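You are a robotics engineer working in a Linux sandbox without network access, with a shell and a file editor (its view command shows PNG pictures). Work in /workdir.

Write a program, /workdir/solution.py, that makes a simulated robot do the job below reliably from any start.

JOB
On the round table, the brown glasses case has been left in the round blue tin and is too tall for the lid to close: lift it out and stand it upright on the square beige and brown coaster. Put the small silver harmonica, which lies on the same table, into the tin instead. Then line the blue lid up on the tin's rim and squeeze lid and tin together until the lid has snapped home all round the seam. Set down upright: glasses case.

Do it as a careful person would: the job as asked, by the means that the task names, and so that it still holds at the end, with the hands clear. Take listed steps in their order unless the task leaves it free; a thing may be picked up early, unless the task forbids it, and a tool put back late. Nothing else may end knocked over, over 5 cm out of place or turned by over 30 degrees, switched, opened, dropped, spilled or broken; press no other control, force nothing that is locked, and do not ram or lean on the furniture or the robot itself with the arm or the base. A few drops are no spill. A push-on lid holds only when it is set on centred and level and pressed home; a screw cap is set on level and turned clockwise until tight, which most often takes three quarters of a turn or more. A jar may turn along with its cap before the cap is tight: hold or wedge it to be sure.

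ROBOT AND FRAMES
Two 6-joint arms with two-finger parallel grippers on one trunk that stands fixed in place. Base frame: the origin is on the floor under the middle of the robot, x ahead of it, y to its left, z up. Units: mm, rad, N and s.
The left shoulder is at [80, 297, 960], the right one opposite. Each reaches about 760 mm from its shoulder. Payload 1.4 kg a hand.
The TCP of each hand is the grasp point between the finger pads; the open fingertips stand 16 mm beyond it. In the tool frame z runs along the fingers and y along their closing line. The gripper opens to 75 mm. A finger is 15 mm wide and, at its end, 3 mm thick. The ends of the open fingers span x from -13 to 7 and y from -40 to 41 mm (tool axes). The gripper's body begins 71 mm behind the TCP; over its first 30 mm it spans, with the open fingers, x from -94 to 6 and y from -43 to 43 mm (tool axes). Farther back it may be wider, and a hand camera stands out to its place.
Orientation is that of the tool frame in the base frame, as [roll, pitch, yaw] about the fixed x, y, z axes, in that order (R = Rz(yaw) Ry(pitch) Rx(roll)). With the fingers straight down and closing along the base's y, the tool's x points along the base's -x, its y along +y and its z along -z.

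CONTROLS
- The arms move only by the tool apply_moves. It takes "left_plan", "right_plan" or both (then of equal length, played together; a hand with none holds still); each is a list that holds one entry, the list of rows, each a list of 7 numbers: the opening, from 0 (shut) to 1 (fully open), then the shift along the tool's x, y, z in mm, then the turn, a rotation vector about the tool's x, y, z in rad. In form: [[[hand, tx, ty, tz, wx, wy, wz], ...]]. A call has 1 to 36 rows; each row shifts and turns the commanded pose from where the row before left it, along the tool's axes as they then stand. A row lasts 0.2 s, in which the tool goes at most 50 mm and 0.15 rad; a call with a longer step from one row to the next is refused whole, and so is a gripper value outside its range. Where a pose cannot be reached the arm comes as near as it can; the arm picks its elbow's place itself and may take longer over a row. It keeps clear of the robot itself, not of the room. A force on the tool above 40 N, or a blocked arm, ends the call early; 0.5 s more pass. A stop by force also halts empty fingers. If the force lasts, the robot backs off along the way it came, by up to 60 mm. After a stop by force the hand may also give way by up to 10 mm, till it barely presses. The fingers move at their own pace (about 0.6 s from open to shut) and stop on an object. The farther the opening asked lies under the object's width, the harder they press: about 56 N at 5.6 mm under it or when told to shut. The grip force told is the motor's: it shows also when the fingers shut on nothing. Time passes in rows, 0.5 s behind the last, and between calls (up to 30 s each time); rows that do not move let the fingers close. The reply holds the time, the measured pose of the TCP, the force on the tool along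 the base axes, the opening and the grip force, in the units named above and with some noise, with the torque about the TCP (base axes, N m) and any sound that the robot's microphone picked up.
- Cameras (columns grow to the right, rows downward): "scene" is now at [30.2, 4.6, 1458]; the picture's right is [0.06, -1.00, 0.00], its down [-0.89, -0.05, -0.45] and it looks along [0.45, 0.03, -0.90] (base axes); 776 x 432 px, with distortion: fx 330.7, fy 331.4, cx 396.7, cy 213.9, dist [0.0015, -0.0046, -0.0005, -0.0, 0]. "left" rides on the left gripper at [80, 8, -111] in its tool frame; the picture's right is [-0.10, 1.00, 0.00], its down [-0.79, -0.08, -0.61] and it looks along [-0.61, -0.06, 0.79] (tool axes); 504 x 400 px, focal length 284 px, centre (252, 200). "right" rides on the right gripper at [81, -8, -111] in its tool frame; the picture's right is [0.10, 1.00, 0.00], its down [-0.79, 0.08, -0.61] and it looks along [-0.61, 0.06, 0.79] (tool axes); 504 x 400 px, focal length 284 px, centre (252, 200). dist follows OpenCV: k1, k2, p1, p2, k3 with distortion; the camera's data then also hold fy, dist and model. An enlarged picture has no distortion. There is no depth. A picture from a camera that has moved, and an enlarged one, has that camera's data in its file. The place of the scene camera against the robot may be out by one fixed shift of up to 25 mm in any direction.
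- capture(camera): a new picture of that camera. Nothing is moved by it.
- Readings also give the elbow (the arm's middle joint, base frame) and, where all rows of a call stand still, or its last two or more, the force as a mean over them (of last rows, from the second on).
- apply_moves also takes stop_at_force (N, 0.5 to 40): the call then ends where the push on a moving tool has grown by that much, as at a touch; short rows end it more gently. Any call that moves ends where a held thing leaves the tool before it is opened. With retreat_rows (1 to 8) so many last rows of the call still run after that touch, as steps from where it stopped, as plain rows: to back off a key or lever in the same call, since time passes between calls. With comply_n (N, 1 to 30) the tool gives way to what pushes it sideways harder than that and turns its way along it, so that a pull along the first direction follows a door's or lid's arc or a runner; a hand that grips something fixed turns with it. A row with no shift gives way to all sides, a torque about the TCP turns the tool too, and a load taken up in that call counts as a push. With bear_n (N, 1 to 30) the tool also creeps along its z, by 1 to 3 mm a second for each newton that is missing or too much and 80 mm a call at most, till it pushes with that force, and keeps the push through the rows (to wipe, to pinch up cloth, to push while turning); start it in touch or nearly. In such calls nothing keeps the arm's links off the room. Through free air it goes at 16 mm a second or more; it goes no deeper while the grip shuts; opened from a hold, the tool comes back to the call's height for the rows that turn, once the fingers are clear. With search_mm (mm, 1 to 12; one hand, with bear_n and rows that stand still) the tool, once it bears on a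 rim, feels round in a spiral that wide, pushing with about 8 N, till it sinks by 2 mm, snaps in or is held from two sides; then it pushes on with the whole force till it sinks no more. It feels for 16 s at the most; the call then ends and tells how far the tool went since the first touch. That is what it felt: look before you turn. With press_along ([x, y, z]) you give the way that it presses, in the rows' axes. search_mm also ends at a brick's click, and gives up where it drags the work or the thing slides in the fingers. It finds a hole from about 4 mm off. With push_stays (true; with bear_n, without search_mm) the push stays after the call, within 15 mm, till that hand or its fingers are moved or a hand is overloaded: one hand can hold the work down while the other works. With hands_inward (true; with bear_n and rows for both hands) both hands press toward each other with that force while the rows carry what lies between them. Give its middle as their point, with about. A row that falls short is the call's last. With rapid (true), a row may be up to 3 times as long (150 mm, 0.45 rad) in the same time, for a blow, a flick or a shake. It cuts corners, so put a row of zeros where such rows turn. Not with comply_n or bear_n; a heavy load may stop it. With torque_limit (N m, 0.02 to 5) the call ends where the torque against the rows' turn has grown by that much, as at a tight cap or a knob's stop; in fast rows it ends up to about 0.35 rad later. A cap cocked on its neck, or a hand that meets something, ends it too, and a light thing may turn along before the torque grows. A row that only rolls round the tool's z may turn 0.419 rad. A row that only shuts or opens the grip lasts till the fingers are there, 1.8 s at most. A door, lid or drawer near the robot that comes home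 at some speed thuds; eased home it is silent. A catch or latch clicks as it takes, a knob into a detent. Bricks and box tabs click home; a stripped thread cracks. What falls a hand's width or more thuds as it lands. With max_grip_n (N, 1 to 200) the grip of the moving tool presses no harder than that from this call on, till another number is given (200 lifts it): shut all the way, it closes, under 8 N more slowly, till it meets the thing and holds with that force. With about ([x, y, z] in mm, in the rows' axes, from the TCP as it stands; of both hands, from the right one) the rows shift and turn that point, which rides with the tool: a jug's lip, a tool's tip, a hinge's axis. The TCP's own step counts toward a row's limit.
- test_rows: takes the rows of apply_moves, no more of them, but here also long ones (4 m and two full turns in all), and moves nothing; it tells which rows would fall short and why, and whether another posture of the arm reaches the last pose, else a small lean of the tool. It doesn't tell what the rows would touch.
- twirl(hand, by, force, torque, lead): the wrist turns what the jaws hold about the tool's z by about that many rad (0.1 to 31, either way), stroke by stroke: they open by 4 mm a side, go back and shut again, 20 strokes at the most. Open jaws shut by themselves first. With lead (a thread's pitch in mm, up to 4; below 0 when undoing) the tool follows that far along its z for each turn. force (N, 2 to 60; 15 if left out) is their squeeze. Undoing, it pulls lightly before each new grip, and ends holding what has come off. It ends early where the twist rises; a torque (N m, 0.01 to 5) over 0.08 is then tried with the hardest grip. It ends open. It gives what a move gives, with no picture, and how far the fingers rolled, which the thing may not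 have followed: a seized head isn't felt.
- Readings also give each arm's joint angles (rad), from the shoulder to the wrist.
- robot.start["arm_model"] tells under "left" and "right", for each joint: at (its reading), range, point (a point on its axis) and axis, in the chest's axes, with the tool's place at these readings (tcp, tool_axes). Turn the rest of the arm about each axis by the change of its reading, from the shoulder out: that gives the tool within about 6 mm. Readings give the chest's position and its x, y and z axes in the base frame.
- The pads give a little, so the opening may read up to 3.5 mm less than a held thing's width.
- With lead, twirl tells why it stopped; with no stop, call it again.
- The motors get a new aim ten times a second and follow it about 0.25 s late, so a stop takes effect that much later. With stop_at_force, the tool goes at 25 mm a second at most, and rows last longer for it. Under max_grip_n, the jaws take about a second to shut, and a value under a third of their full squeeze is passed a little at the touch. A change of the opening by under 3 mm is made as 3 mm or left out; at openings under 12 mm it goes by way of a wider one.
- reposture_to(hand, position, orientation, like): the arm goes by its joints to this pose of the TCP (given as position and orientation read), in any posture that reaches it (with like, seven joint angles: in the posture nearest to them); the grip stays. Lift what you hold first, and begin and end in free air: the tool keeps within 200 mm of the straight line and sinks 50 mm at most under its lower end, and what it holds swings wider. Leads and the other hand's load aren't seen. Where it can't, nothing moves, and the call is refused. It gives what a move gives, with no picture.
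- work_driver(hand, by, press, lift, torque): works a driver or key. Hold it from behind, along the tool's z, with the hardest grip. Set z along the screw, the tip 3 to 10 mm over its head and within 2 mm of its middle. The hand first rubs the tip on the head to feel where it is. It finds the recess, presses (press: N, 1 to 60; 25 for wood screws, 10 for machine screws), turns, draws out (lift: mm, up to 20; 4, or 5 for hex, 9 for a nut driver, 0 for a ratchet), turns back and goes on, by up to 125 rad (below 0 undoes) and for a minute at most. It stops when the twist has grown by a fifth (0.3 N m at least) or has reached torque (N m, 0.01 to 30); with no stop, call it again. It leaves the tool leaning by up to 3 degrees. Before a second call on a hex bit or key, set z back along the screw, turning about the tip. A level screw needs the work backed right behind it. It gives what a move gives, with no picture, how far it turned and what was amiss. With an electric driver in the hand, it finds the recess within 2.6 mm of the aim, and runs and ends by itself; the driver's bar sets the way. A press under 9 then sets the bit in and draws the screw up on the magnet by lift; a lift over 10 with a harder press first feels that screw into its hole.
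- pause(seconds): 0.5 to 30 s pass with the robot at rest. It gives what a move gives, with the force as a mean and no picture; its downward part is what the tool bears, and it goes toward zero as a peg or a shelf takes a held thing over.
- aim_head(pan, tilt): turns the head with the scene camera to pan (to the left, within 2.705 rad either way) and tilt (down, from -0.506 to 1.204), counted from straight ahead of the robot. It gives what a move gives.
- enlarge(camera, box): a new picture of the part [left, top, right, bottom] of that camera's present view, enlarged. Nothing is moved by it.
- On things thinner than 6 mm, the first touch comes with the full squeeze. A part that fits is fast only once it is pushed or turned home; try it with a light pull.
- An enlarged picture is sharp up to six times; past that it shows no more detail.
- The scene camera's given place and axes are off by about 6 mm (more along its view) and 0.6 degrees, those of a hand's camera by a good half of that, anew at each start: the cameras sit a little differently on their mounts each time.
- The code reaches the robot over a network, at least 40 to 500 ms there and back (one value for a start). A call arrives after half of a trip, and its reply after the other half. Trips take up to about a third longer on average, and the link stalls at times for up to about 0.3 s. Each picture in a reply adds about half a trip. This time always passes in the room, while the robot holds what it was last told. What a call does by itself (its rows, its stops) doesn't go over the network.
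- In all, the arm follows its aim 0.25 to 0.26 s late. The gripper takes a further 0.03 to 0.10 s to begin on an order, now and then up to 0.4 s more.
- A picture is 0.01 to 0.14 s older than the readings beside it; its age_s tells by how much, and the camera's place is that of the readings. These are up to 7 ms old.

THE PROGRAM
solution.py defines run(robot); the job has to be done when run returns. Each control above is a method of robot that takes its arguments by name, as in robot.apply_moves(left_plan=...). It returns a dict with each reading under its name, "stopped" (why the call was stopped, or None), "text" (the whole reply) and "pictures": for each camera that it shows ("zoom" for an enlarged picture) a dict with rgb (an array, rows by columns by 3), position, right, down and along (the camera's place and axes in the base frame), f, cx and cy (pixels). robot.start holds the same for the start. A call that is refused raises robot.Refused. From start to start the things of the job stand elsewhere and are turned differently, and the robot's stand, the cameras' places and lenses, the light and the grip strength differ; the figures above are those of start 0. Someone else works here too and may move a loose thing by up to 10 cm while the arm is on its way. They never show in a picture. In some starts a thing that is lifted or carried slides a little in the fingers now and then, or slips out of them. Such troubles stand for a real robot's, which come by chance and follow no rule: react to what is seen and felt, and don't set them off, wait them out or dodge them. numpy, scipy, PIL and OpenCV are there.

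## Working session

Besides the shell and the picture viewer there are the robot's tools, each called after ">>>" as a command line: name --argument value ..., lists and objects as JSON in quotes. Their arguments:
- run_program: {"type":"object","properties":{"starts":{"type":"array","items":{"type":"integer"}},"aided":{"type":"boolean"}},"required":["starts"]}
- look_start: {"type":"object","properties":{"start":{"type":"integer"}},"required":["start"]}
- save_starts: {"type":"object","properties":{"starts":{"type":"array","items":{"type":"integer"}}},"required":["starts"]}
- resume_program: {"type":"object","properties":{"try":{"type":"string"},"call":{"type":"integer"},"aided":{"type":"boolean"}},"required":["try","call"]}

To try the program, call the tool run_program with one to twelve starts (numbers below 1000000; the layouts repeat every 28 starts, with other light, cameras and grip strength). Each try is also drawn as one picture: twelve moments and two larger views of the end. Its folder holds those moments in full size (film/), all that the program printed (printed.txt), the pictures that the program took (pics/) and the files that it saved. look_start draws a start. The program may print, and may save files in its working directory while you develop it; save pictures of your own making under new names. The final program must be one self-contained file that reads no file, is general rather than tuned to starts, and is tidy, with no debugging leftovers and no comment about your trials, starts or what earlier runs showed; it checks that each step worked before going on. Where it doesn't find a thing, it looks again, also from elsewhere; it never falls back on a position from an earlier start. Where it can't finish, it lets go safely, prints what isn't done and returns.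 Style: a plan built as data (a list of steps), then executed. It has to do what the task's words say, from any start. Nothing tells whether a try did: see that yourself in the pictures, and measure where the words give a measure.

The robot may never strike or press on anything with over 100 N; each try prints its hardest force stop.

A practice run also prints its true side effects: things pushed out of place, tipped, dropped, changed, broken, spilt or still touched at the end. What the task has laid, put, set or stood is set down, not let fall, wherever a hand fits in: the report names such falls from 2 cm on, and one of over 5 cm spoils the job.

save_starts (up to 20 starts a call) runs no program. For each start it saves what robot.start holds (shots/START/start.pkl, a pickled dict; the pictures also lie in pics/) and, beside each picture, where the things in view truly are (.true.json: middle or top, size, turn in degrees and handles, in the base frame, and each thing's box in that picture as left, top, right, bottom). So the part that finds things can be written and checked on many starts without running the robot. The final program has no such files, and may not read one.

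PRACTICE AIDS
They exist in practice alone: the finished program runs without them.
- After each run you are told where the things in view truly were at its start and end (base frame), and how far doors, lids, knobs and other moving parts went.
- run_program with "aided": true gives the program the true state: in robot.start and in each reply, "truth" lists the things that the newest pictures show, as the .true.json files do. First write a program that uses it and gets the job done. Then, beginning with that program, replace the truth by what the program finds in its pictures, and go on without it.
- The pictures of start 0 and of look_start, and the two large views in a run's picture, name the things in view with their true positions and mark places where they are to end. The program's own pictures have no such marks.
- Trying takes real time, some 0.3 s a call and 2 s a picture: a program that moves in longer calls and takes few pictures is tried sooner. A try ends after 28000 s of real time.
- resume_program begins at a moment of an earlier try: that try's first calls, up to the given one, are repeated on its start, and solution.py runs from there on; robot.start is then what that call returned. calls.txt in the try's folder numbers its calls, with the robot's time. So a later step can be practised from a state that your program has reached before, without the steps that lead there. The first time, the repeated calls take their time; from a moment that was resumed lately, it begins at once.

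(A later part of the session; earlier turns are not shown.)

```bash
cd /workdir/dev && cat p2_scene.py
```

```text
# ---------------------------------------------------------------------------- the table

# Half the width that a close look takes in, the turn after which a thing looks the same,
# and the part of its outline that has to be matched.
Look = namedtuple("Look", "reach symmetry proof")
LOOKS = {"table": Look(300, 0, 0.4), "lid": Look(120, 0, 0.6), "tin": Look(130, 0, 0.6),
         "coaster": Look(90, np.pi / 2, 0.55), "case": Look(100, np.pi, 0.5), "harmonica": Look(90, np.pi, 0.55)}
THINGS = ("lid", "tin", "coaster", "case", "harmonica")
CLUTTER_HEIGHT = 150.0


def box_corners(size):
    return np.array([(x, y, z) for x in (-0.5, 0.5) for y in (-0.5, 0.5) for z in (0, 1)]) * size


def drum(radius, height):
    return np.vstack([radius * compass(36), radius * compass(36) + UP * height])


SOLIDS = {"table": drum(TABLE_RADIUS - 8, 0), "lid": drum(LID_RADIUS, LID_SKIRT), "tin": drum(TIN_RADIUS, TIN_HEIGHT),
          "coaster": box_corners([94, 94, COASTER_HEIGHT]), "case": box_corners(CASE_SIZE),
          "harmonica": box_corners(HARMONICA_SIZE)}


def behind_cylinder(eye, points, foot, radius, height, hollow=False):
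    """Which points an upright cylinder (or only its wall) hides from the eye."""
    rays = eye - points
    start = points[:, :2] - foot[:2]
    a, b = np.sum(rays[:, :2] ** 2, axis=1) + 1e-9, np.sum(start * rays[:, :2], axis=1)
    root = b ** 2 - a * (np.sum(start ** 2, axis=1) - radius ** 2)
    enter, leave = ((-b + sign * np.sqrt(np.maximum(root, 0))) / a for sign in (-1, 1))
    first = np.where(enter > 0, enter, leave if hollow else 0)
    low, high = (points[:, 2] + part * rays[:, 2] - foot[2] for part in (first, leave))
    return (root > 0) & (leave > 0) & (first < 1) & (low < height) & (high > 0)


def outside(*excesses):
    """The signed distance from a solid, given by how far a point exceeds each of its bounds."""
    excesses = np.array(excesses)
    return norm(np.maximum(excesses, 0), axis=0) + np.minimum(excesses.max(0), 0)


class Table:
    """Where the things are, as seen by the head camera."""

    def __init__(self, robot):
        self.robot = robot
        self.lens = robot.start["pictures"]["scene"]
        self.camera = None
        self.poses = {}
        self.overview, self.free_width = None, None

    @property
    def level(self):
        return self.poses["table"][2, 3]

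    def place(self, name):
        return self.poses[name][:3, 3].copy()

    def near(self, name, other, distance):
        return name in self.poses and other in self.poses and norm(FLAT * (self.place(name) - self.place(other))) < distance

    # -------- what is in the way

    def hidden(self, sighting, points):
        """Which points of a sighted thing lie behind another thing, or are blue against the blue tin."""
        eye = sighting.camera[:3, 3]
        result = np.zeros(len(points), bool)
        for name, radius, height in (("tin", TIN_RADIUS + 1, TIN_HEIGHT + 1), ("case", 34, 88), ("lid", LID_RADIUS, 15)):
            if name in self.poses and name != sighting.name:
                result |= behind_cylinder(eye, points, self.place(name), radius, height, hollow=name == "tin")
        if sighting.name == "lid" and "tin" in self.poses:
            foot = self.place("tin")
            beyond = eye + (points - eye) * ((foot[2] - eye[2]) / (points[:, 2:] - eye[2]))
            result |= behind_cylinder(eye, beyond, foot, TIN_RADIUS + 2, TIN_HEIGHT + 1, hollow=True)
        return result

    def map_clutter(self):
        """Mark what is neither a known thing nor of the table's colour, glare allowed for."""
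        view = self.overview
        masks = {name: view.mask(apply(inv(self.camera) @ pose, SOLIDS[name]), 4) for name, pose in self.poses.items()}
        top = masks.pop("table")
        known = np.any(list(masks.values()), axis=0)
        tint, light = (cv2.medianBlur(view.channels[name], 5) for name in ("blue", "light"))
        tint, light = (values - np.median(values[top & ~known]) for values in (tint, light))
        odd = ((tint > 0.33) | ((light > 0.27) & (tint < 0.03))) & ~known
        odd = cv2.morphologyEx(odd.astype(np.uint8), cv2.MORPH_OPEN, np.ones((13, 13)))
        odd = cv2.morphologyEx(odd, cv2.MORPH_CLOSE, np.ones((21, 21)))
        pixel = norm(self.place("table") - self.camera[:3, 3]) / view.focal
        self.free_width = pixel * (cv2.distanceTransform(1 - odd, cv2.DIST_L2, 3) - cv2.distanceTransform(odd, cv2.DIST_L2, 3))

    def clutter_distance(self, points):
        """Clutter stands on the table, so it shows both at a point in it and at the foot of that point."""
        widths = []
        for spots in (points, points * FLAT + UP * self.level):
            pixels = np.clip(self.overview.pixels(apply(inv(self.camera), spots)), 0, self.overview.size - 1).astype(int)
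            widths.append(self.free_width[pixels[..., 1], pixels[..., 0]])
        local = points - self.place("table")
        return np.max(widths + [norm(local[..., :2], axis=-1) - TABLE_RADIUS, local[..., 2] - CLUTTER_HEIGHT], axis=0)

    def clearance(self, points, without=()):
        """How far points are from the surfaces that things lie on, from things that stand up, and from clutter."""
        below, beside = [points[..., 2] - self.level], []
        for name in set(self.poses) - {"table", *without}:
            x, y, z = np.moveaxis(apply(inv(self.poses[name]), points), -1, 0)
            radius = np.hypot(x, y)
            if name == "tin":
                below.append(outside(radius - TIN_RADIUS, z - TIN_FLOOR))
                beside.append(outside(np.abs(radius - TIN_RADIUS) - 1, z - TIN_HEIGHT))
            elif name == "lid":
                below.append(outside(radius - LID_RADIUS, z - dome_height(radius)))
                beside.append(outside(radius - KNOB_WIDTH / 2, z - LID_HEIGHT))
            else:
                length, width, height = SOLIDS[name].max(0)
                (below if name == "coaster" else beside).append(outside(np.abs(x) - length, np.abs(y) - width, z - height))
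        return np.min(below, axis=0), np.min(beside, axis=0), self.clutter_distance(points)

    # -------- finding things

    def picture(self, middle, reach):
        """An enlarged picture from the head camera of what lies within reach of middle."""
        x, y, depth = apply(inv(self.camera), middle)
        centre = np.array([self.lens["cx"], self.lens["cy"]]) + self.lens["f"] * np.array([x, y]) / depth
        half = self.lens["f"] * reach / depth
        size = self.lens["rgb"].shape[1::-1]
        box = np.r_[np.clip(centre - half, 0, size), np.clip(centre + half, 0, size)]
        return View(self.robot.enlarge(camera="scene", box=[int(v) for v in box])["pictures"]["zoom"])

    def candidates(self, name, view, camera, middle, reach, count=4):
        """The likeliest places of a thing standing on the level of middle, within reach of it."""
        step = 5.0 * norm(middle - camera[:3, 3]) / view.focal
        line = np.arange(-reach, reach + 1, max(step, 4.0))
        shifts = np.array([(x, y) for x in line for y in line if np.hypot(x, y) <= reach])
        symmetry = LOOKS[name].symmetry
        best, yaws = np.zeros(len(shifts)), np.zeros(len(shifts))
        for yaw in np.arange(0, symmetry or 0.1, 7.5 * DEG):
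            pose = standing(middle, yaw)
            seen = np.tile(inv(camera) @ pose, (len(shifts), 1, 1))
            seen[:, :3, 3] += shifts @ camera[:2, :3]
            edges = [edge._replace(points=edge.points[::2], tangents=edge.tangents[::2])
                     for edge in OUTLINES[name](apply(inv(pose), camera[:3, 3])) if len(edge.points)]
            scores = np.hstack([view.support(seen, edge) for edge in edges]).mean(1)
            yaws[scores > best] = yaw
            best = np.maximum(best, scores)
        result = []
        for _ in range(count):
            k = np.argmax(best)
            result.append(standing(middle + np.r_[shifts[k], 0], yaws[k]))
            best[norm(shifts - shifts[k], axis=1) < 25] = -1
        return result

    def best_of(self, name, view, camera, guesses, doubt=None, reaches=(8, 5, 4, 3, 3), hidden=None):
        """Fit a thing from several guesses, by default upright on their level; gives None if none is borne out."""
        if doubt is None:
            doubt = spread(8 * FLAT, UP * (8 * DEG if LOOKS[name].symmetry else 0))
        best, most = None, 13
        for guess in guesses:
            fit = refine(lambda x: [Sighting(name, view, camera, nudged(guess, x))],
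                         np.zeros(6), doubt, np.zeros(6), reaches, hidden or self.hidden)
            if share(fit, name) >= LOOKS[name].proof and fit.matched[name] > most:
                best, most = nudged(guess, fit.values), fit.matched[name]
        return best

    def note(self, name, pose):
        if pose is not None:
            self.poses[name] = pose
        return pose is not None

    def find_table(self, pan, tilt):
        """Find the table by the lid and the tin, and set the head camera's frame square with it."""
        self.robot.aim_head(pan=pan, tilt=tilt)
        width, height = self.lens["rgb"].shape[1::-1]
        box = [int(v) for v in (0.2 * width, 0.15 * height, 0.8 * width, 0.85 * height)]
        view = View(self.robot.enlarge(camera="scene", box=box)["pictures"]["zoom"])
        self.camera, self.poses = view.camera, {}
        eye, ahead = self.camera[:3, 3], self.camera[:3, 2]
        middles = [eye + ahead * (level - eye[2]) / ahead[2] for level in (580, 660, 740)]
        guesses = [guess for middle in middles for guess in self.candidates("lid", view, self.camera, middle, 400, 2)]
        if not self.note("lid", self.best_of("lid", view, self.camera, guesses, spread(30, 0))):
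            return False
        for name, reach in (("tin", 420), ("table", 260)):
            guesses = self.candidates(name, view, self.camera, self.place("lid"), reach)
            if not self.note(name, self.best_of(name, view, self.camera, guesses)):
                return False
        self.square_up()
        return True

    def square_up(self):
        """Correct the camera's frame so that the tin and the lid stand on one level plane."""
        views = {name: self.picture(self.place(name) + 30 * UP, LOOKS[name].reach) for name in ("tin", "lid")}
        poses, pivot = dict(self.poses), frame(self.place("table"))

        def model(x):
            camera = nudged(pivot, x[..., :6]) @ inv(pivot) @ self.camera
            return [Sighting(name, views[name], camera, nudged(poses[name], x[..., 6 * k:6 * k + 6]))
                    for k, name in enumerate(views, 1)]

        doubt = np.r_[np.diag(spread(8 * UP, 0.6 * DEG * FLAT)), np.tile(np.diag(spread(5 * FLAT, 0)), 2)]
        values = refine(model, np.zeros(18), np.diag(doubt), np.zeros(18), (8, 5, 4, 3, 3), self.hidden).values
        for sighting in model(values):
            self.poses[sighting.name] = sighting.pose
        self.camera = sighting.camera

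    def supports(self, name):
        """Where a thing may stand: the middle of each surface and how far that reaches."""
        raised = {"case": [("tin", TIN_FLOOR, 70), ("coaster", COASTER_HEIGHT, 50)],
                  "harmonica": [("tin", TIN_FLOOR, 75), ("lid", LID_DOME - 3, 85)],
                  "lid": [("tin", LID_SEAT, 20)]}.get(name, [])
        return [(self.place("table"), TABLE_RADIUS - 25)] + [
            (self.place(other) + height * UP, reach) for other, height, reach in raised if other in self.poses]

    def level_at(self, name, position):
        """The height of the surface on which a thing at this position stands."""
        levels = [middle[2] for middle, reach in self.supports(name)[1:] if norm((position - middle)[:2]) < reach + 15]
        return max(levels, default=self.level)

    def sweep(self, name, view, camera, hidden=None):
        """Look for a thing all over the table in one view."""
        guesses = [guess for middle, reach in self.supports(name)
                   for guess in self.candidates(name, view, camera, middle, reach)
                   if abs(self.level_at(name, guess[:3, 3]) - middle[2]) < 1]
        return self.best_of(name, view, camera, guesses, hidden=hidden)

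    def confirm(self, name, guess):
        """Take a close look at where a thing should be, and note its pose if it is there."""
        if guess is None:
            return False
        guess = standing(guess[:3, 3] * FLAT + UP * self.level_at(name, guess[:3, 3]), yaw_of(guess))
        view = self.picture(guess[:3, 3] + 30 * UP, LOOKS[name].reach)
        return self.note(name, self.best_of(name, view, self.camera, [guess], reaches=(14, 10, 6, 4, 3, 3)))

    def survey(self, names):
        """Find these things anew; gives the names of those that the head camera does not see."""
        self.overview = self.picture(self.place("table"), LOOKS["table"].reach)
        for name in names:
            if not self.confirm(name, self.poses.pop(name, None)):
                self.confirm(name, self.sweep(name, self.overview, self.camera))
        return [name for name in names if name not in self.poses]
```

```bash
cd /workdir/dev && cat p3_hand.py
```

```text
# ---------------------------------------------------------------------------- the hands

SHOULDERS = {"left": np.array([60.0, 300.0, 960.0]), "right": np.array([60.0, -300.0, 960.0])}
PARKED = {"left": (250, 420, 1020), "right": (260, -210, 980)}
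WRIST_REACH, WRIST_ROLL = 507.0, 1.95
FINGERS_DOWN = np.diag([-1.0, 1.0, -1.0])
GRIP_WIDTHS = {"case": CASE_SIZE[1], "harmonica": HARMONICA_SIZE[1], "lid": KNOB_WIDTH}
PLANAR = np.eye(6)[[0, 1, 5]]

# The gripper in the tool frame: a finger (y counted from its inner face), the body, the camera on its arm.
FINGER_END = np.array([(6, 0, 16), (-6, 0, 16), (6, 3, 16), (-6, 3, 16)], float)
FINGER_ROOT = np.array([(6, 0, -58), (-60, 0, -58), (6, 27, -58), (-60, 27, -58)], float)
BODY = np.array([(x, y, z) for x in np.linspace(6, -94, 6) for y in np.linspace(-43, 43, 5) for z in (-71, -101)])
CAMERA_ARM = np.linspace((89, 0, -123), (10, 0, -135), 4)


def hand_pose(position, yaw=0.0, tilt=0.0, roll=0.0):
    """Fingers down, leaning by tilt toward the direction yaw and by roll to the left of it."""
    angles = np.stack(np.broadcast_arrays(yaw, roll, -np.asarray(tilt)), axis=-1)
    result = np.tile(np.eye(4), angles.shape[:-1] + (1, 1))
    result[..., :3, :3] = Rotation.from_euler("ZXY", angles).as_matrix() @ FINGERS_DOWN
    result[..., :3, 3] = position
    return result


def fingers(gap):
    points = np.linspace(FINGER_END, FINGER_ROOT, 5).reshape(-1, 3) + [0, gap / 2, 0]
    return [points, points * [1, -1, 1]]


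def skin(gap):
    """Balls that stand for the gripper: their middles in the tool frame and their radii."""
    parts = [(np.vstack(fingers(gap)), 0.0), (BODY[::2], 6.0), (CAMERA_ARM[:1], 32.0), (CAMERA_ARM[1:], 16.0)]
    return np.vstack([points for points, _ in parts]), np.hstack([[radius] * len(points) for points, radius in parts])


def carried(poses, points):
    """The places of points that ride with each of many poses."""
    return points @ np.swapaxes(poses[..., :3, :3], -1, -2) + poses[..., None, :3, 3]


class Hand:
    """One arm with its gripper and camera. Its poses are true ones, on the map of the table."""

    def __init__(self, robot, side, table):
        self.robot, self.side, self.table = robot, side, table
        self.reply = robot.start
        self.opening = 1.0
        self.error, self.doubt = np.zeros(6), spread(16, 3.5 * DEG)
        self.mount = inv(self.reading) @ View(robot.start["pictures"][side]).camera
        self.calibrated = False
        self.load, self.grip = None, np.eye(4)
        self.sounds = []

    @property
    def reading(self):
        axes = Rotation.from_euler("xyz", self.reply[self.side + "_orientation"]).as_matrix()
        return frame(self.reply[self.side + "_position"], axes)

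    @property
    def pose(self):
        return nudged(self.reading, self.error)

    @property
    def gap(self):
        return self.reply[self.side + "_finger_gap"]

    def bearing(self, position):
        """The direction from the shoulder to a position."""
        way = position - SHOULDERS[self.side]
        return np.arctan2(way[1], way[0])

    def wrist(self, poses):
        """For many poses: how far the wrist has to be from the shoulder, and how far it has to roll."""
        across, along = poses[..., :3, 0], poses[..., :3, 2]
        knuckle = poses[..., :3, 3] - self.error[:3] - 44.4 * across - 166 * along - SHOULDERS[self.side]
        outward = unit(knuckle * FLAT)
        sideways = np.cross(UP, outward)
        link = unit(along - sideways * np.sum(along * sideways, axis=-1, keepdims=True))
        axis = np.cross(link, sideways)
        roll = np.arctan2(np.sum(across * np.cross(axis, along), axis=-1), -np.sum(across * axis, axis=-1))
        return norm(knuckle - 74 * link - 20 * outward, axis=-1), np.abs(roll)

    # -------- moving

    def coordinates(self, pose):
        """Position, yaw, tilt and roll, with the yaw counted the way the wrist can turn."""
        yaw, roll, pitch = Rotation.from_matrix(pose[:3, :3] @ FINGERS_DOWN).as_euler("ZXY")
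        bearing = self.bearing(pose[:3, 3])
        return np.r_[pose[:3, 3], bearing + (yaw - bearing + np.pi) % (2 * np.pi) - np.pi, -pitch, roll]

    def path(self, start, end, step):
        start, end = self.coordinates(start), self.coordinates(end)
        count = int(max(norm((end - start)[:3]) / step, np.abs(end - start)[3:].sum() / 0.13)) + 1
        points = np.linspace(start, end, count + 1)
        return hand_pose(points[:, :3], *points[:, 3:].T)

    def play(self, rows, **options):
        """Run rows of shifts and turns, and see to it that they ran through with the load still held."""
        before = self.reading
        for first in range(0, len(rows), 36):
            plan = [[self.opening, *map(float, row)] for row in rows[first:first + 36]]
            try:
                self.reply = self.robot.apply_moves(**{self.side + "_plan": [plan]}, **options)
            except self.robot.Refused as refusal:
                raise Trouble(f"a move was refused ({refusal})") from refusal
            self.sounds += [self.reply["heard"]] if self.reply.get("heard") else []
            if self.reply["stopped"]:
                break
        change = change_between(before, self.reading)
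        way = min(norm(change[:3]) / 200 + norm(change[3:]), 1.5)
        self.doubt = self.doubt + spread(1.0 + 5 * way, (0.3 + 1.5 * way) * DEG)
        if self.load and self.gap < GRIP_WIDTHS[self.load] / 2:
            lost, self.load = self.load, None
            raise Trouble(f"the {lost} slipped out of the fingers")
        if self.reply["stopped"]:
            raise Trouble(f"the {self.side} arm was stopped ({self.reply['stopped']})")

    def move(self, pose, step=None):
        """Go straight to a pose."""
        path = self.path(self.reading, nudged(pose, -self.error), step or (22.0 if self.load else 35.0))
        self.play([change_between(np.eye(4), inv(a) @ b) for a, b in zip(path, path[1:])])

    def travel(self, goal):
        """Rise as far as needed to pass over everything, and go to the goal or to above it."""
        points, radii = skin(self.gap)
        if self.load:
            points, radii = np.vstack([points, apply(self.grip, SOLIDS[self.load])]), np.r_[radii, 0 * SOLIDS[self.load][:, 0]]
        for level in self.table.level + np.arange(40, 301, 10):
            start, end = (shifted(pose, max(level - pose[2, 3], 0) * UP) for pose in (self.pose, goal))
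            if np.min(self.table.clearance(carried(self.path(start, end, 15), points)) - radii) > 32:
                break
        for _ in range(2):
            if start[2, 3] - self.pose[2, 3] > 8:
                self.move(start)
        self.move(end)

    def set_gap(self, gap):
        self.opening = float(np.clip(gap / FULL_GAP, 0, 1))
        self.play(np.zeros((2, 6)))

    def park(self):
        """Leave the table and the head camera's view of it."""
        goal = nudged(hand_pose(PARKED[self.side]), self.error)
        if norm((goal - self.pose)[:3, 3]) > 30:
            (self.move if self.table.free_width is None else self.travel)(goal)

    # -------- seeing

    def calibrate(self):
        """Correct the camera's place on the gripper by where it sees the open fingertips."""
        u, v = View(self.robot.start["pictures"][self.side]).pixels(apply(inv(self.mount), [-8, 0, 0]))
        box = [int(u - 125), int(v - 95), int(u + 125), int(v + 95)]
        view = View(self.robot.enlarge(camera=self.side, box=box)["pictures"]["zoom"])
        mount = inv(self.reading) @ view.camera
        fit = search(lambda x: [Sighting("fingers", view, nudged(mount, x), np.eye(4))],
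                     np.zeros(6), spread(3.5, 0.3 * DEG), draws=1000)
        if share(fit, "fingers") > 0.75:
            self.mount, self.calibrated = nudged(self.mount, fit.values), True

    def blind_spots(self, views):
        """A test for the points that other things, the gripper and its load hide; views are pairs with cameras."""
        covered = {}
        for view, camera in views:
            seen = inv(camera) @ self.pose
            gripper = np.any([view.mask(apply(seen, part), 5) for part in fingers(self.gap) + [BODY]], axis=0)
            load = view.mask(apply(seen @ self.grip, SOLIDS[self.load]), 4) if self.load else False
            covered[view] = gripper, gripper | load

        def hidden(sighting, points):
            view = sighting.view
            u, v = np.clip(view.pixels(apply(inv(sighting.camera), points)), 0, view.size - 1).astype(int).T
            return covered[view][sighting.name != self.load][v, u] | self.table.hidden(sighting, points)

        return hidden

    def picture(self):
        return View(self.robot.capture(camera=self.side)["pictures"][self.side])

    def look(self, target=None):
        """Measure where the hand truly is, and make sure that the target is still in its place."""
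        if not self.calibrated and self.opening == 1:
            self.calibrate()
        view, reading, poses = self.picture(), self.reading, dict(self.table.poses)
        hidden = self.blind_spots([(view, self.pose @ self.mount)])

        def model(x):
            camera = nudged(reading, x[..., :6]) @ self.mount
            return [Sighting(name, view, camera, nudged(pose, x[..., 6 + 3 * k:9 + 3 * k] @ PLANAR) if x.shape[-1] > 6 else pose)
                    for k, (name, pose) in enumerate(poses.items())]

        rough = search(model, self.error, self.doubt, hidden)
        slack = np.ravel([(2.5, 2.5, 3 * DEG) if name == target else (1.5, 1.5, 1.5 * DEG) for name in poses])
        fit = refine(model, np.r_[self.error, 0 * slack], block_diag(self.doubt, np.diag(slack ** 2)),
                     np.r_[rough.values, 0 * slack], (6, 4, 3, 3), hidden)
        self.debug(view, model(fit.values), fit, hidden)  # DEV
        borne_out = [name for name in fit.visible if share(fit, name) >= LOOKS[name].proof]
        if sum(fit.matched[name] for name in borne_out) < 14:
            raise Trouble(f"the {self.side} hand camera does not recognise the table")
        self.error, self.doubt = fit.values[:6], fit.covariance[:6, :6]
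        if target in borne_out:
            self.table.poses[target] = model(fit.values)[list(poses).index(target)].pose
        elif fit.visible.get(target, 0) >= 14:
            raise Trouble(f"the {target} is not where it was")

    def gauge_lid(self, target=None):
        """Measure the held lid with both cameras: in the fingers, and against the table."""
        reading, grip, head = self.reading, self.grip, self.table.camera
        near, far = self.picture(), self.table.picture((self.pose @ grip)[:3, 3], LOOKS["lid"].reach + 10)
        hidden = self.blind_spots([(near, self.pose @ self.mount), (far, head)])

        def model(x):
            hand = nudged(reading, x[..., :6])
            lid = hand @ nudged(np.eye(4), x[..., 6:]) @ grip
            return [Sighting("lid", near, hand @ self.mount, lid), Sighting("lid", far, head, lid)]

        fit = search(model, np.r_[self.error, np.zeros(6)],
                     block_diag(self.doubt + spread(1, 0.3 * DEG), spread(1.5, 2.5 * DEG)), hidden, draws=1000)
        self.debug(near, model(fit.values), fit, hidden, far)  # DEV
        if share(fit, "lid") < LOOKS["lid"].proof:
            raise Trouble("the lid in the fingers is not seen well")
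        self.error, self.doubt = fit.values[:6], fit.covariance[:6, :6]
        self.grip = nudged(np.eye(4), fit.values[6:]) @ grip
```

```bash
cd /workdir/dev && cat p4_job.py; cat dbg.py build.sh t.py
```

```text
# ---------------------------------------------------------------------------- planning

# A way to move a thing: the hand's pose and finger gap as it takes it, both in the thing's frame,
# the hand's pose in that frame once the thing lies square in the fingers, and the goal in a landmark's frame.
Transfer = namedtuple("Transfer", "cost hand hold gap settled goal")


def holds(name, gap):
    """Ways to take hold of a thing, each as taken and as settled in the fingers, with its awkwardness."""
    yaws, offsets, tilts, rolls = {
        "case": ((0, 180), [0], range(0, 41, 5), [0]),
        "harmonica": ((0, 180), range(-30, 31, 10), range(-15, 51, 5), range(-20, 21, 5)),
        "lid": (range(0, 360, 15), [0], range(0, 31, 5), [0])}[name]
    yaw, offset, tilt, roll = (grid.ravel() for grid in np.meshgrid(yaws, offsets, tilts, rolls))
    taken, settled = (hand_pose((0, 0, 0), yaw * DEG, tilt * DEG, lean * DEG) for lean in (roll, 0))
    tips = {"case": 42.0, "harmonica": 3.0, "lid": LID_DOME + 2}[name]
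    position = np.outer(offset, [1, 0, 0]) - 8 * taken[:, :3, 2]
    position[:, 2] = tips - carried(taken, np.vstack(fingers(gap)))[..., 2].min(1)
    taken[:, :3, 3] = settled[:, :3, 3] = position
    return taken, settled, 0.5 * np.abs(offset) + 0.6 * np.abs(tilt) + 1.5 * np.abs(roll) + 0.1 * roll ** 2


def difficulty(hand, poses, gap, name):
    """What it costs to bring a hand to each of these poses at a thing; infinite where it cannot be done."""
    reach, roll = np.maximum(hand.wrist(poses), hand.wrist(shifted(poses, 60 * UP)))
    rows = (reach < WRIST_REACH) & (roll < WRIST_ROLL)
    cost = np.where(rows, 1.2 * np.maximum(reach - WRIST_REACH + 15, 0) + 6 * roll ** 2, np.inf)
    if rows.any():
        points, radii = skin(gap)
        below, beside, clutter = np.min(hand.table.clearance(carried(poses[rows], points), [name]) - radii, axis=-1)
        tightness = 2.5 * np.maximum(16 - np.minimum(beside, clutter), 0) + 150 * (clutter < 3)
        cost[rows] += np.where((below < 0) | (beside < 3), np.inf, tightness)
    return cost


def plan_transfer(hands, name, pose, landmark, goals):
    """The easiest way to move a thing from a pose to one of the goals, given with their costs; or None."""
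    best = None
    for hand in hands:
        for spare, penalty in ((30, 0), (16, 10)):
            gap = GRIP_WIDTHS[name] + spare
            taken, settled, cost = holds(name, gap)
            cost = cost + penalty + difficulty(hand, pose @ taken, gap, name)
            rows = [k for k in np.argsort(cost)[:60] if np.isfinite(cost[k])]
            for goal, extra in goals if rows else []:
                total = cost[rows] + extra + difficulty(hand, hand.table.poses[landmark] @ goal @ settled[rows], gap, name)
                if total.min() < (best.cost if best else np.inf):
                    k = rows[np.argmin(total)]
                    best = Transfer(total.min(), hand, taken[k], gap, settled[k], goal)
    return best


COASTER_GOALS = [(standing(COASTER_HEIGHT * UP, yaw * DEG), 0) for yaw in range(0, 360, 90)]
FLOOR_GOALS = [(standing(TIN_FLOOR * UP, yaw * DEG) @ frame((shift, 0, 0)), 0.1 * abs(shift))
               for yaw in range(0, 360, 30) for shift in (-18, 0, 18)]
SEAT_GOALS = [(standing(LID_SEAT * UP, yaw * DEG), 0) for yaw in range(0, 360, 15)]
LID_SPOTS = [standing((LID_DOME - 2) * UP, yaw * DEG) @ frame((0, 58, 0)) for yaw in range(0, 360, 20)]
HALF_TURN = standing((0, 0, 0), np.pi)
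EASY = 35


# ---------------------------------------------------------------------------- the job

class Job:
    def __init__(self, robot):
        self.table = Table(robot)
        self.left, self.right = self.hands = [Hand(robot, side, self.table) for side in ("left", "right")]

    # -------- taking stock

    def survey(self):
        """With the hands out of the way, find every thing anew."""
        table = self.table
        for hand in self.hands:
            hand.park()
        if "table" not in table.poses and not any(table.find_table(*aim) for aim in HEAD_AIMS):
            table.poses = {}
            raise Trouble("the table with the tin and its lid is not to be seen")
        shut_in = table.near("lid", "tin", 30) and self.harmonica_is_in_tin()
        missing = table.survey([name for name in THINGS if not (shut_in and name == "harmonica")])
        table.map_clutter()
        self.report(missing)  # DEV
        for hand in self.hands:
            if missing:
                missing = self.search_with(hand, missing)
        if missing:
            raise Trouble("not found: " + ", ".join(missing))

    def search_with(self, hand, names):
        """Look for things with a hand's camera; gives those that are still missing."""
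        self.look_over_table(hand)
        view, camera = hand.picture(), hand.pose @ hand.mount
        hidden = hand.blind_spots([(view, camera)])
        missing = [name for name in names if not self.table.note(name, self.table.sweep(name, view, camera, hidden))]
        hand.park()
        return missing

    def look_over_table(self, hand):
        bearing = hand.bearing(self.table.place("table"))
        position = SHOULDERS[hand.side] * FLAT + apply(standing((0, 0, 0), bearing), (380, 0, self.table.level + 240))
        hand.opening = 1.0
        hand.move(hand_pose(position, bearing, -10 * DEG))
        hand.look()

    def case_is_on_coaster(self):
        return self.table.near("case", "coaster", 12)

    def harmonica_is_in_tin(self):
        return self.table.near("harmonica", "tin", TIN_RADIUS - 30)

    def harmonica_is_in_reach(self):
        if self.harmonica_is_in_tin():
            return True
        way = self.plan_stowing(self.table.poses["harmonica"])
        return way is not None and (way.cost < EASY or self.table.near("harmonica", "lid", LID_RADIUS))

    def lid_is_home(self):
        sounds = [word for hand in self.hands for sound in hand.sounds for word in re.findall("snap|pop", str(sound))]
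        return self.table.near("lid", "tin", 6) and sounds[-1:] == ["snap"]

    # -------- handling

    def approach(self, hand, landmark, goal, heights, tolerance, look):
        """Bring the hand's grip down over a goal in a landmark's frame, measuring and correcting at each height."""
        def aim(height):
            return shifted(self.table.poses[landmark] @ goal, height * UP)

        hand.travel(aim(heights[0]) @ inv(hand.grip))
        look(landmark)
        for height in heights:
            for _ in range(4):
                hand.move(aim(height) @ inv(hand.grip))
                look(landmark)
                miss = change_between(hand.pose @ hand.grip, aim(height))
                if norm(miss[:2]) < tolerance and miss[2] > -3.5 - height / 4 and norm(miss[3:]) < tolerance * DEG:
                    break
            if norm(miss[:2]) > 4 + tolerance:
                raise Trouble(f"the {hand.side} hand does not get to the {landmark}")

    def pick(self, name, way):
        hand = way.hand
        self.look_over_table(hand)
        hand.grip, hand.opening = inv(way.hold), way.gap / FULL_GAP
        over = {"case": 50.0, "harmonica": 20.0, "lid": 14.0}[name]
        self.approach(hand, name, np.eye(4), (over + 8, 0), 4.0, hand.look)
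        hand.set_gap(0)
        if abs(hand.gap - GRIP_WIDTHS[name]) > 5:
            raise Trouble(f"the fingers did not shut on the {name}")
        square = inv(way.settled)
        in_fingers = change_between(square, inv(hand.pose) @ self.table.poses.pop(name))
        hand.load, hand.grip = name, nudged(square, in_fingers * [1, 0, 1, 0, 1, 0])

    def set_down(self, hand, pose):
        """Lower the load onto a surface, let the soft arm bear lightly on it and let go."""
        hand.move(shifted(pose, -4 * UP) @ inv(hand.grip), step=8)
        self.release(hand, pose)

    def release(self, hand, pose):
        name, hand.load = hand.load, None
        hand.set_gap(GRIP_WIDTHS[name] + 26)
        hand.move(shifted(hand.pose, 75 * UP), step=20)
        self.table.poses[name] = pose

    @contextmanager
    def holding(self, name, way):
        """Pick a thing up; if what follows goes wrong, put it back where it was."""
        if way is None:
            raise Trouble(f"there is no way to move the {name}")
        hand = way.hand
        self.pick(name, way)
        origin = hand.pose @ hand.grip
        try:
            yield hand
        except Trouble:
            if hand.load:
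                hand.travel(shifted(origin, 20 * UP) @ inv(hand.grip))
                hand.move(shifted(origin, 20 * UP) @ inv(hand.grip))
                self.set_down(hand, origin)
            raise

    def transfer(self, name, way, landmark):
        with self.holding(name, way) as hand:
            self.approach(hand, landmark, way.goal, (45, 15), 3.0, hand.look)
            self.set_down(hand, self.table.poses[landmark] @ way.goal)

    def let_go(self):
        """Open the fingers where they are, after a step has gone wrong."""
        for hand in self.hands:
            if hand.opening == 0:
                hand.load = None
                hand.set_gap(hand.gap + 25)

    # -------- the steps

    def plan_stowing(self, pose):
        return plan_transfer([self.left], "harmonica", pose, "tin", FLOOR_GOALS)

    def fetch_harmonica(self):
        """Lay the harmonica on the lid, from where the hand at the tin can take it from straight above."""
        lid = self.table.poses["lid"]
        onward = [(spot, self.plan_stowing(lid @ spot)) for spot in LID_SPOTS]
        goals = [(spot @ flip, way.cost) for spot, way in onward if way for flip in (np.eye(4), HALF_TURN)]
        self.transfer("harmonica", plan_transfer(self.hands, "harmonica", self.table.poses["harmonica"], "lid", goals), "lid")

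    def stand_case(self):
        self.transfer("case", plan_transfer(self.hands, "case", self.table.poses["case"], "coaster", COASTER_GOALS), "coaster")

    def stow_harmonica(self):
        self.transfer("harmonica", self.plan_stowing(self.table.poses["harmonica"]), "tin")

    def close_tin(self):
        way = plan_transfer([self.left], "lid", self.table.poses["lid"], "tin", SEAT_GOALS)
        with self.holding("lid", way) as hand:
            seat = self.table.poses["tin"] @ way.goal
            for _ in range(3):
                self.approach(hand, "tin", way.goal, (32, 20), 1.3, hand.gauge_lid)
                if self.seat_lid(hand, seat) and self.press_lid(hand):
                    return self.release(hand, seat)
            raise Trouble("the lid does not snap home")

    def seat_lid(self, hand, seat):
        """Lower the lid over the rim. Where it catches, it tips: sliding it toward the high side frees it."""
        hand.move(shifted(seat, -6 * UP) @ inv(hand.grip), step=5)
        for _ in range(4):
            hand.gauge_lid()
            lid = hand.pose @ hand.grip
            off = lid[:3, 3] - seat[:3, 3]
            if off[2] < 3.5 and lean_of(lid) < 2.5 * DEG:
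                return True
            uphill = -unit(FLAT * (off + 100 * lid[:3, 2]))
            hand.move(shifted(hand.pose, 6 * uphill - 3 * UP), step=2)
        return False

    def press_lid(self, hand):
        """Squeeze the lid onto the tin, which the table backs, harder and harder until it snaps."""
        hand.sounds.clear()
        for force in (12, 22, 30):
            hand.play(np.zeros((16, 6)), bear_n=force)
            if any("snap" in str(sound) for sound in hand.sounds):
                return True
        return False


HEAD_AIMS = [(0.25, 1.05), (0.0, 0.95), (0.5, 0.95), (0.25, 1.2), (-0.3, 1.05)]
ROUNDS = 14

Step = namedtuple("Step", "title is_done action")
PLAN = [
    Step("bring the harmonica within reach of the hand at the tin", Job.harmonica_is_in_reach, Job.fetch_harmonica),
    Step("stand the glasses case on the coaster", Job.case_is_on_coaster, Job.stand_case),
    Step("lay the harmonica in the tin", Job.harmonica_is_in_tin, Job.stow_harmonica),
    Step("line the lid up and press it home", Job.lid_is_home, Job.close_tin),
]


def run(robot):
    """Look at the table, do the first step that is not done, and look again, until none is left."""
    job, left_to_do = Job(robot), PLAN
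    for rounds_left in range(ROUNDS, -1, -1):
        try:
            job.let_go()
            job.survey()
            left_to_do = [step for step in PLAN if not step.is_done(job)]
            if not left_to_do or not rounds_left:
                break
            print("Next:", left_to_do[0].title)
            left_to_do[0].action(job)
        except Trouble as trouble:
            print("Trouble:", trouble)
    print("Not done: " + "; ".join(step.title for step in left_to_do) if left_to_do else "The job is done.")


# ======== dev harness
import pickle, time
np.set_printoptions(precision=1, suppress=True, linewidth=170)
TRUE = {}
NAMES = {"tin": "biscuit tin", "lid": "lid", "coaster": "coaster", "case": "glasses case", "harmonica": "harmonica"}
COUNT = [0]
def draw(view, sightings, hidden, tag):
    im = np.ascontiguousarray(view.rgb.copy())
    for s in sightings:
        if s.view is not view: continue
        for e in visible_edges(s, hidden):
            for u, v in view.trace(inv(s.camera) @ s.pose, e)[0]:
                cv2.circle(im, (int(round(u * 4)), int(round(v * 4))), 4, (255, 0, 0), -1, cv2.LINE_AA, 2)
    COUNT[0] += 1
    cv2.putText(im, f"{COUNT[0]} {tag}", (4, 16), 0, 0.55, (255, 255, 0), 1)
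    cv2.imwrite(f"o{COUNT[0]:02d}.png", im[:, :, ::-1])
    return COUNT[0]
def vec(v): return np.r_[v[:3], np.degrees(v[3:])]
def _debug(self, view, sightings, fit, hidden, far=None):
    k = draw(view, sightings, hidden, self.side)
    if far: draw(far, sightings, hidden, "head")
    e = fit.values[:6]
    print(f" look#{k} {self.side[0]}", vec(self.coordinates(nudged(self.reading, e))), "err", vec(e), "sd", np.sqrt(np.diag(fit.covariance))[:3],
          " ".join(f"{n[:3]}{fit.matched[n]}/{fit.visible[n]}" for n in fit.visible))
    if far:
        p = sightings[0].pose; t = TRUE.get("lid"); u = TRUE.get("biscuit tin")
        print("    LID off", p[:3, 3] - self.table.place("tin"), "axis", np.degrees(p[:2, 2]), "TRUE", t and u and (np.array(t["centre"]) - [*u["centre"][:2], 677], t["tilt"]))
def _report(job, missing):
    t = job.table; o = t.place("tin") if "tin" in t.poses else np.zeros(3)
    k = draw(t.overview, [Sighting(n, t.overview, t.camera, p) for n, p in t.poses.items()], t.hidden, "survey")
    im = cv2.imread(f"o{k:02d}.png"); im[np.abs(t.free_width) < 2] = (0, 255, 0); cv2.imwrite(f"o{k:02d}.png", im)
    print(f"SURVEY#{k} tin", o, " ".join(f"{n[:3]} {p[:3, 3] - o} {yaw_of(p) / DEG:.0f}" for n, p in t.poses.items() if n not in ("tin", "table")), "missing", missing)
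    if TRUE:
        u = np.array([*TRUE["biscuit tin"]["centre"][:2], 660])
        print("   TRUE tin", u, " ".join(f"{n[:3]} {np.r_[TRUE[m]['centre'][:2], TRUE[m]['foot_top_z'][0]] - u} {TRUE[m]['yaw']:.0f}/{TRUE[m]['tilt']}" for n, m in NAMES.items() if n != "tin" and m in TRUE))
    keep(t, *job.hands)
Job.report = _report
_pick = Job.pick
def pick(job, name, way):
    h = way.hand
    print(f"PICK {name} {h.side} cost {way.cost:.0f} gap {way.gap}", vec(h.coordinates(job.table.poses[name] @ way.hold)), "off", way.hold[:3, 3], "goal", way.goal[:3, 3], round(yaw_of(way.goal) / DEG), "strain", np.array(h.wrist(job.table.poses[name] @ way.hold)))
    _pick(job, name, way)
    print("    gripped gap", h.gap, "grip change", vec(change_between(inv(way.settled), h.grip)))
Job.pick = pick
_cal = Hand.calibrate
def cal(h):
    m = h.mount; _cal(h); print("    calibrated", h.calibrated, vec(change_between(m, h.mount)))
Hand.calibrate = cal
_run = run
def run(robot):
    robot = Spy(robot)
    try: _run(robot)
    finally: robot.save()
Hand.debug = _debug
class Spy:
    def __init__(s, robot):
        s.r = robot; s.start = robot.start; s.Refused = robot.Refused; s.note(robot.start); s.n = 0; s.log = []; s.loud = False
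    def note(s, r):
        for t in r.get("truth") or []:
            if isinstance(t, dict) and "centre" in t and "key" not in t["name"]: TRUE[t["name"]] = t
    def __getattr__(s, name):
        f = getattr(s.r, name)
        def call(**k):
            r = f(**k); s.n += 1; s.note(r)
            s.log.append((name, k, {a: b for a, b in r.items() if a != "truth"}, dict(TRUE)))
            if name == "apply_moves":
                extra = [l for l in r["text"].split("\n") if l.strip() and not l.startswith(("time_s", "left", "right", "chest", "head"))]
                for h in ("left", "right"):
                    if h + "_plan" in k and (s.loud or extra or r["stopped"]):
                        print(f"  c{s.n} t{r['time_s']:.0f} {h[0]} p", np.array(r[h + "_position"]), "F", np.array(r[h + "_contact_force"]), "gap", r[h + "_finger_gap"], r[h + "_grasp_force"], r["stopped"] or "", extra or "")
            return r
        return call
    def save(s): pickle.dump(s.log, open("log.pkl", "wb"))
def tell(robot, *names):
    robot.capture(camera="scene")
    for n in names:
        t = TRUE.get(NAMES[n]); print("   TRUE", n, t and (t["centre"], t["yaw"], t["tilt"], t["foot_top_z"]))
def keep(table, *hands):
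    pickle.dump((table.poses, table.camera, dict(table.lens), [{k: v for k, v in h.__dict__.items() if k not in ("robot", "table")} for h in hands]), open(f"state{table.robot.n}.pkl", "wb"))
def restore(robot, path):
    poses, camera, lens, hs = pickle.load(open(path, "rb"))
    table = Table.__new__(Table); table.robot, table.poses, table.camera, table.lens = robot, poses, camera, lens
    hands = []
    for d in hs:
        h = Hand.__new__(Hand); h.__dict__.update(d); h.robot, h.table = robot, table; hands.append(h)
    return table, hands
#!/bin/bash
# ./build.sh dbg.py [eN.py] -> dev build;  ./build.sh -> clean build
cd /workdir/dev
if [ $# -eq 0 ]; then cat p1_vision.py p2_scene.py p3_hand.py p4_job.py | grep -v '# DEV$' > ../solution.py
else cat p1_vision.py p2_scene.py p3_hand.py p4_job.py "$@" > ../solution.py; fi
python3 -m py_compile ../solution.py
import sys,cv2,glob
sys.path.insert(0,'/workdir/dev')
from show import tile
run=glob.glob('/workdir/runs/'+sys.argv[1]+'*')[0]
fs=[f'{run}/o{int(k):02d}.png' if k.isdigit() else f'{run}/{k}' for k in sys.argv[4:]]
tile([cv2.imread(f)[:,:,::-1] for f in fs],int(sys.argv[2]),'v',float(sys.argv[3]))
```

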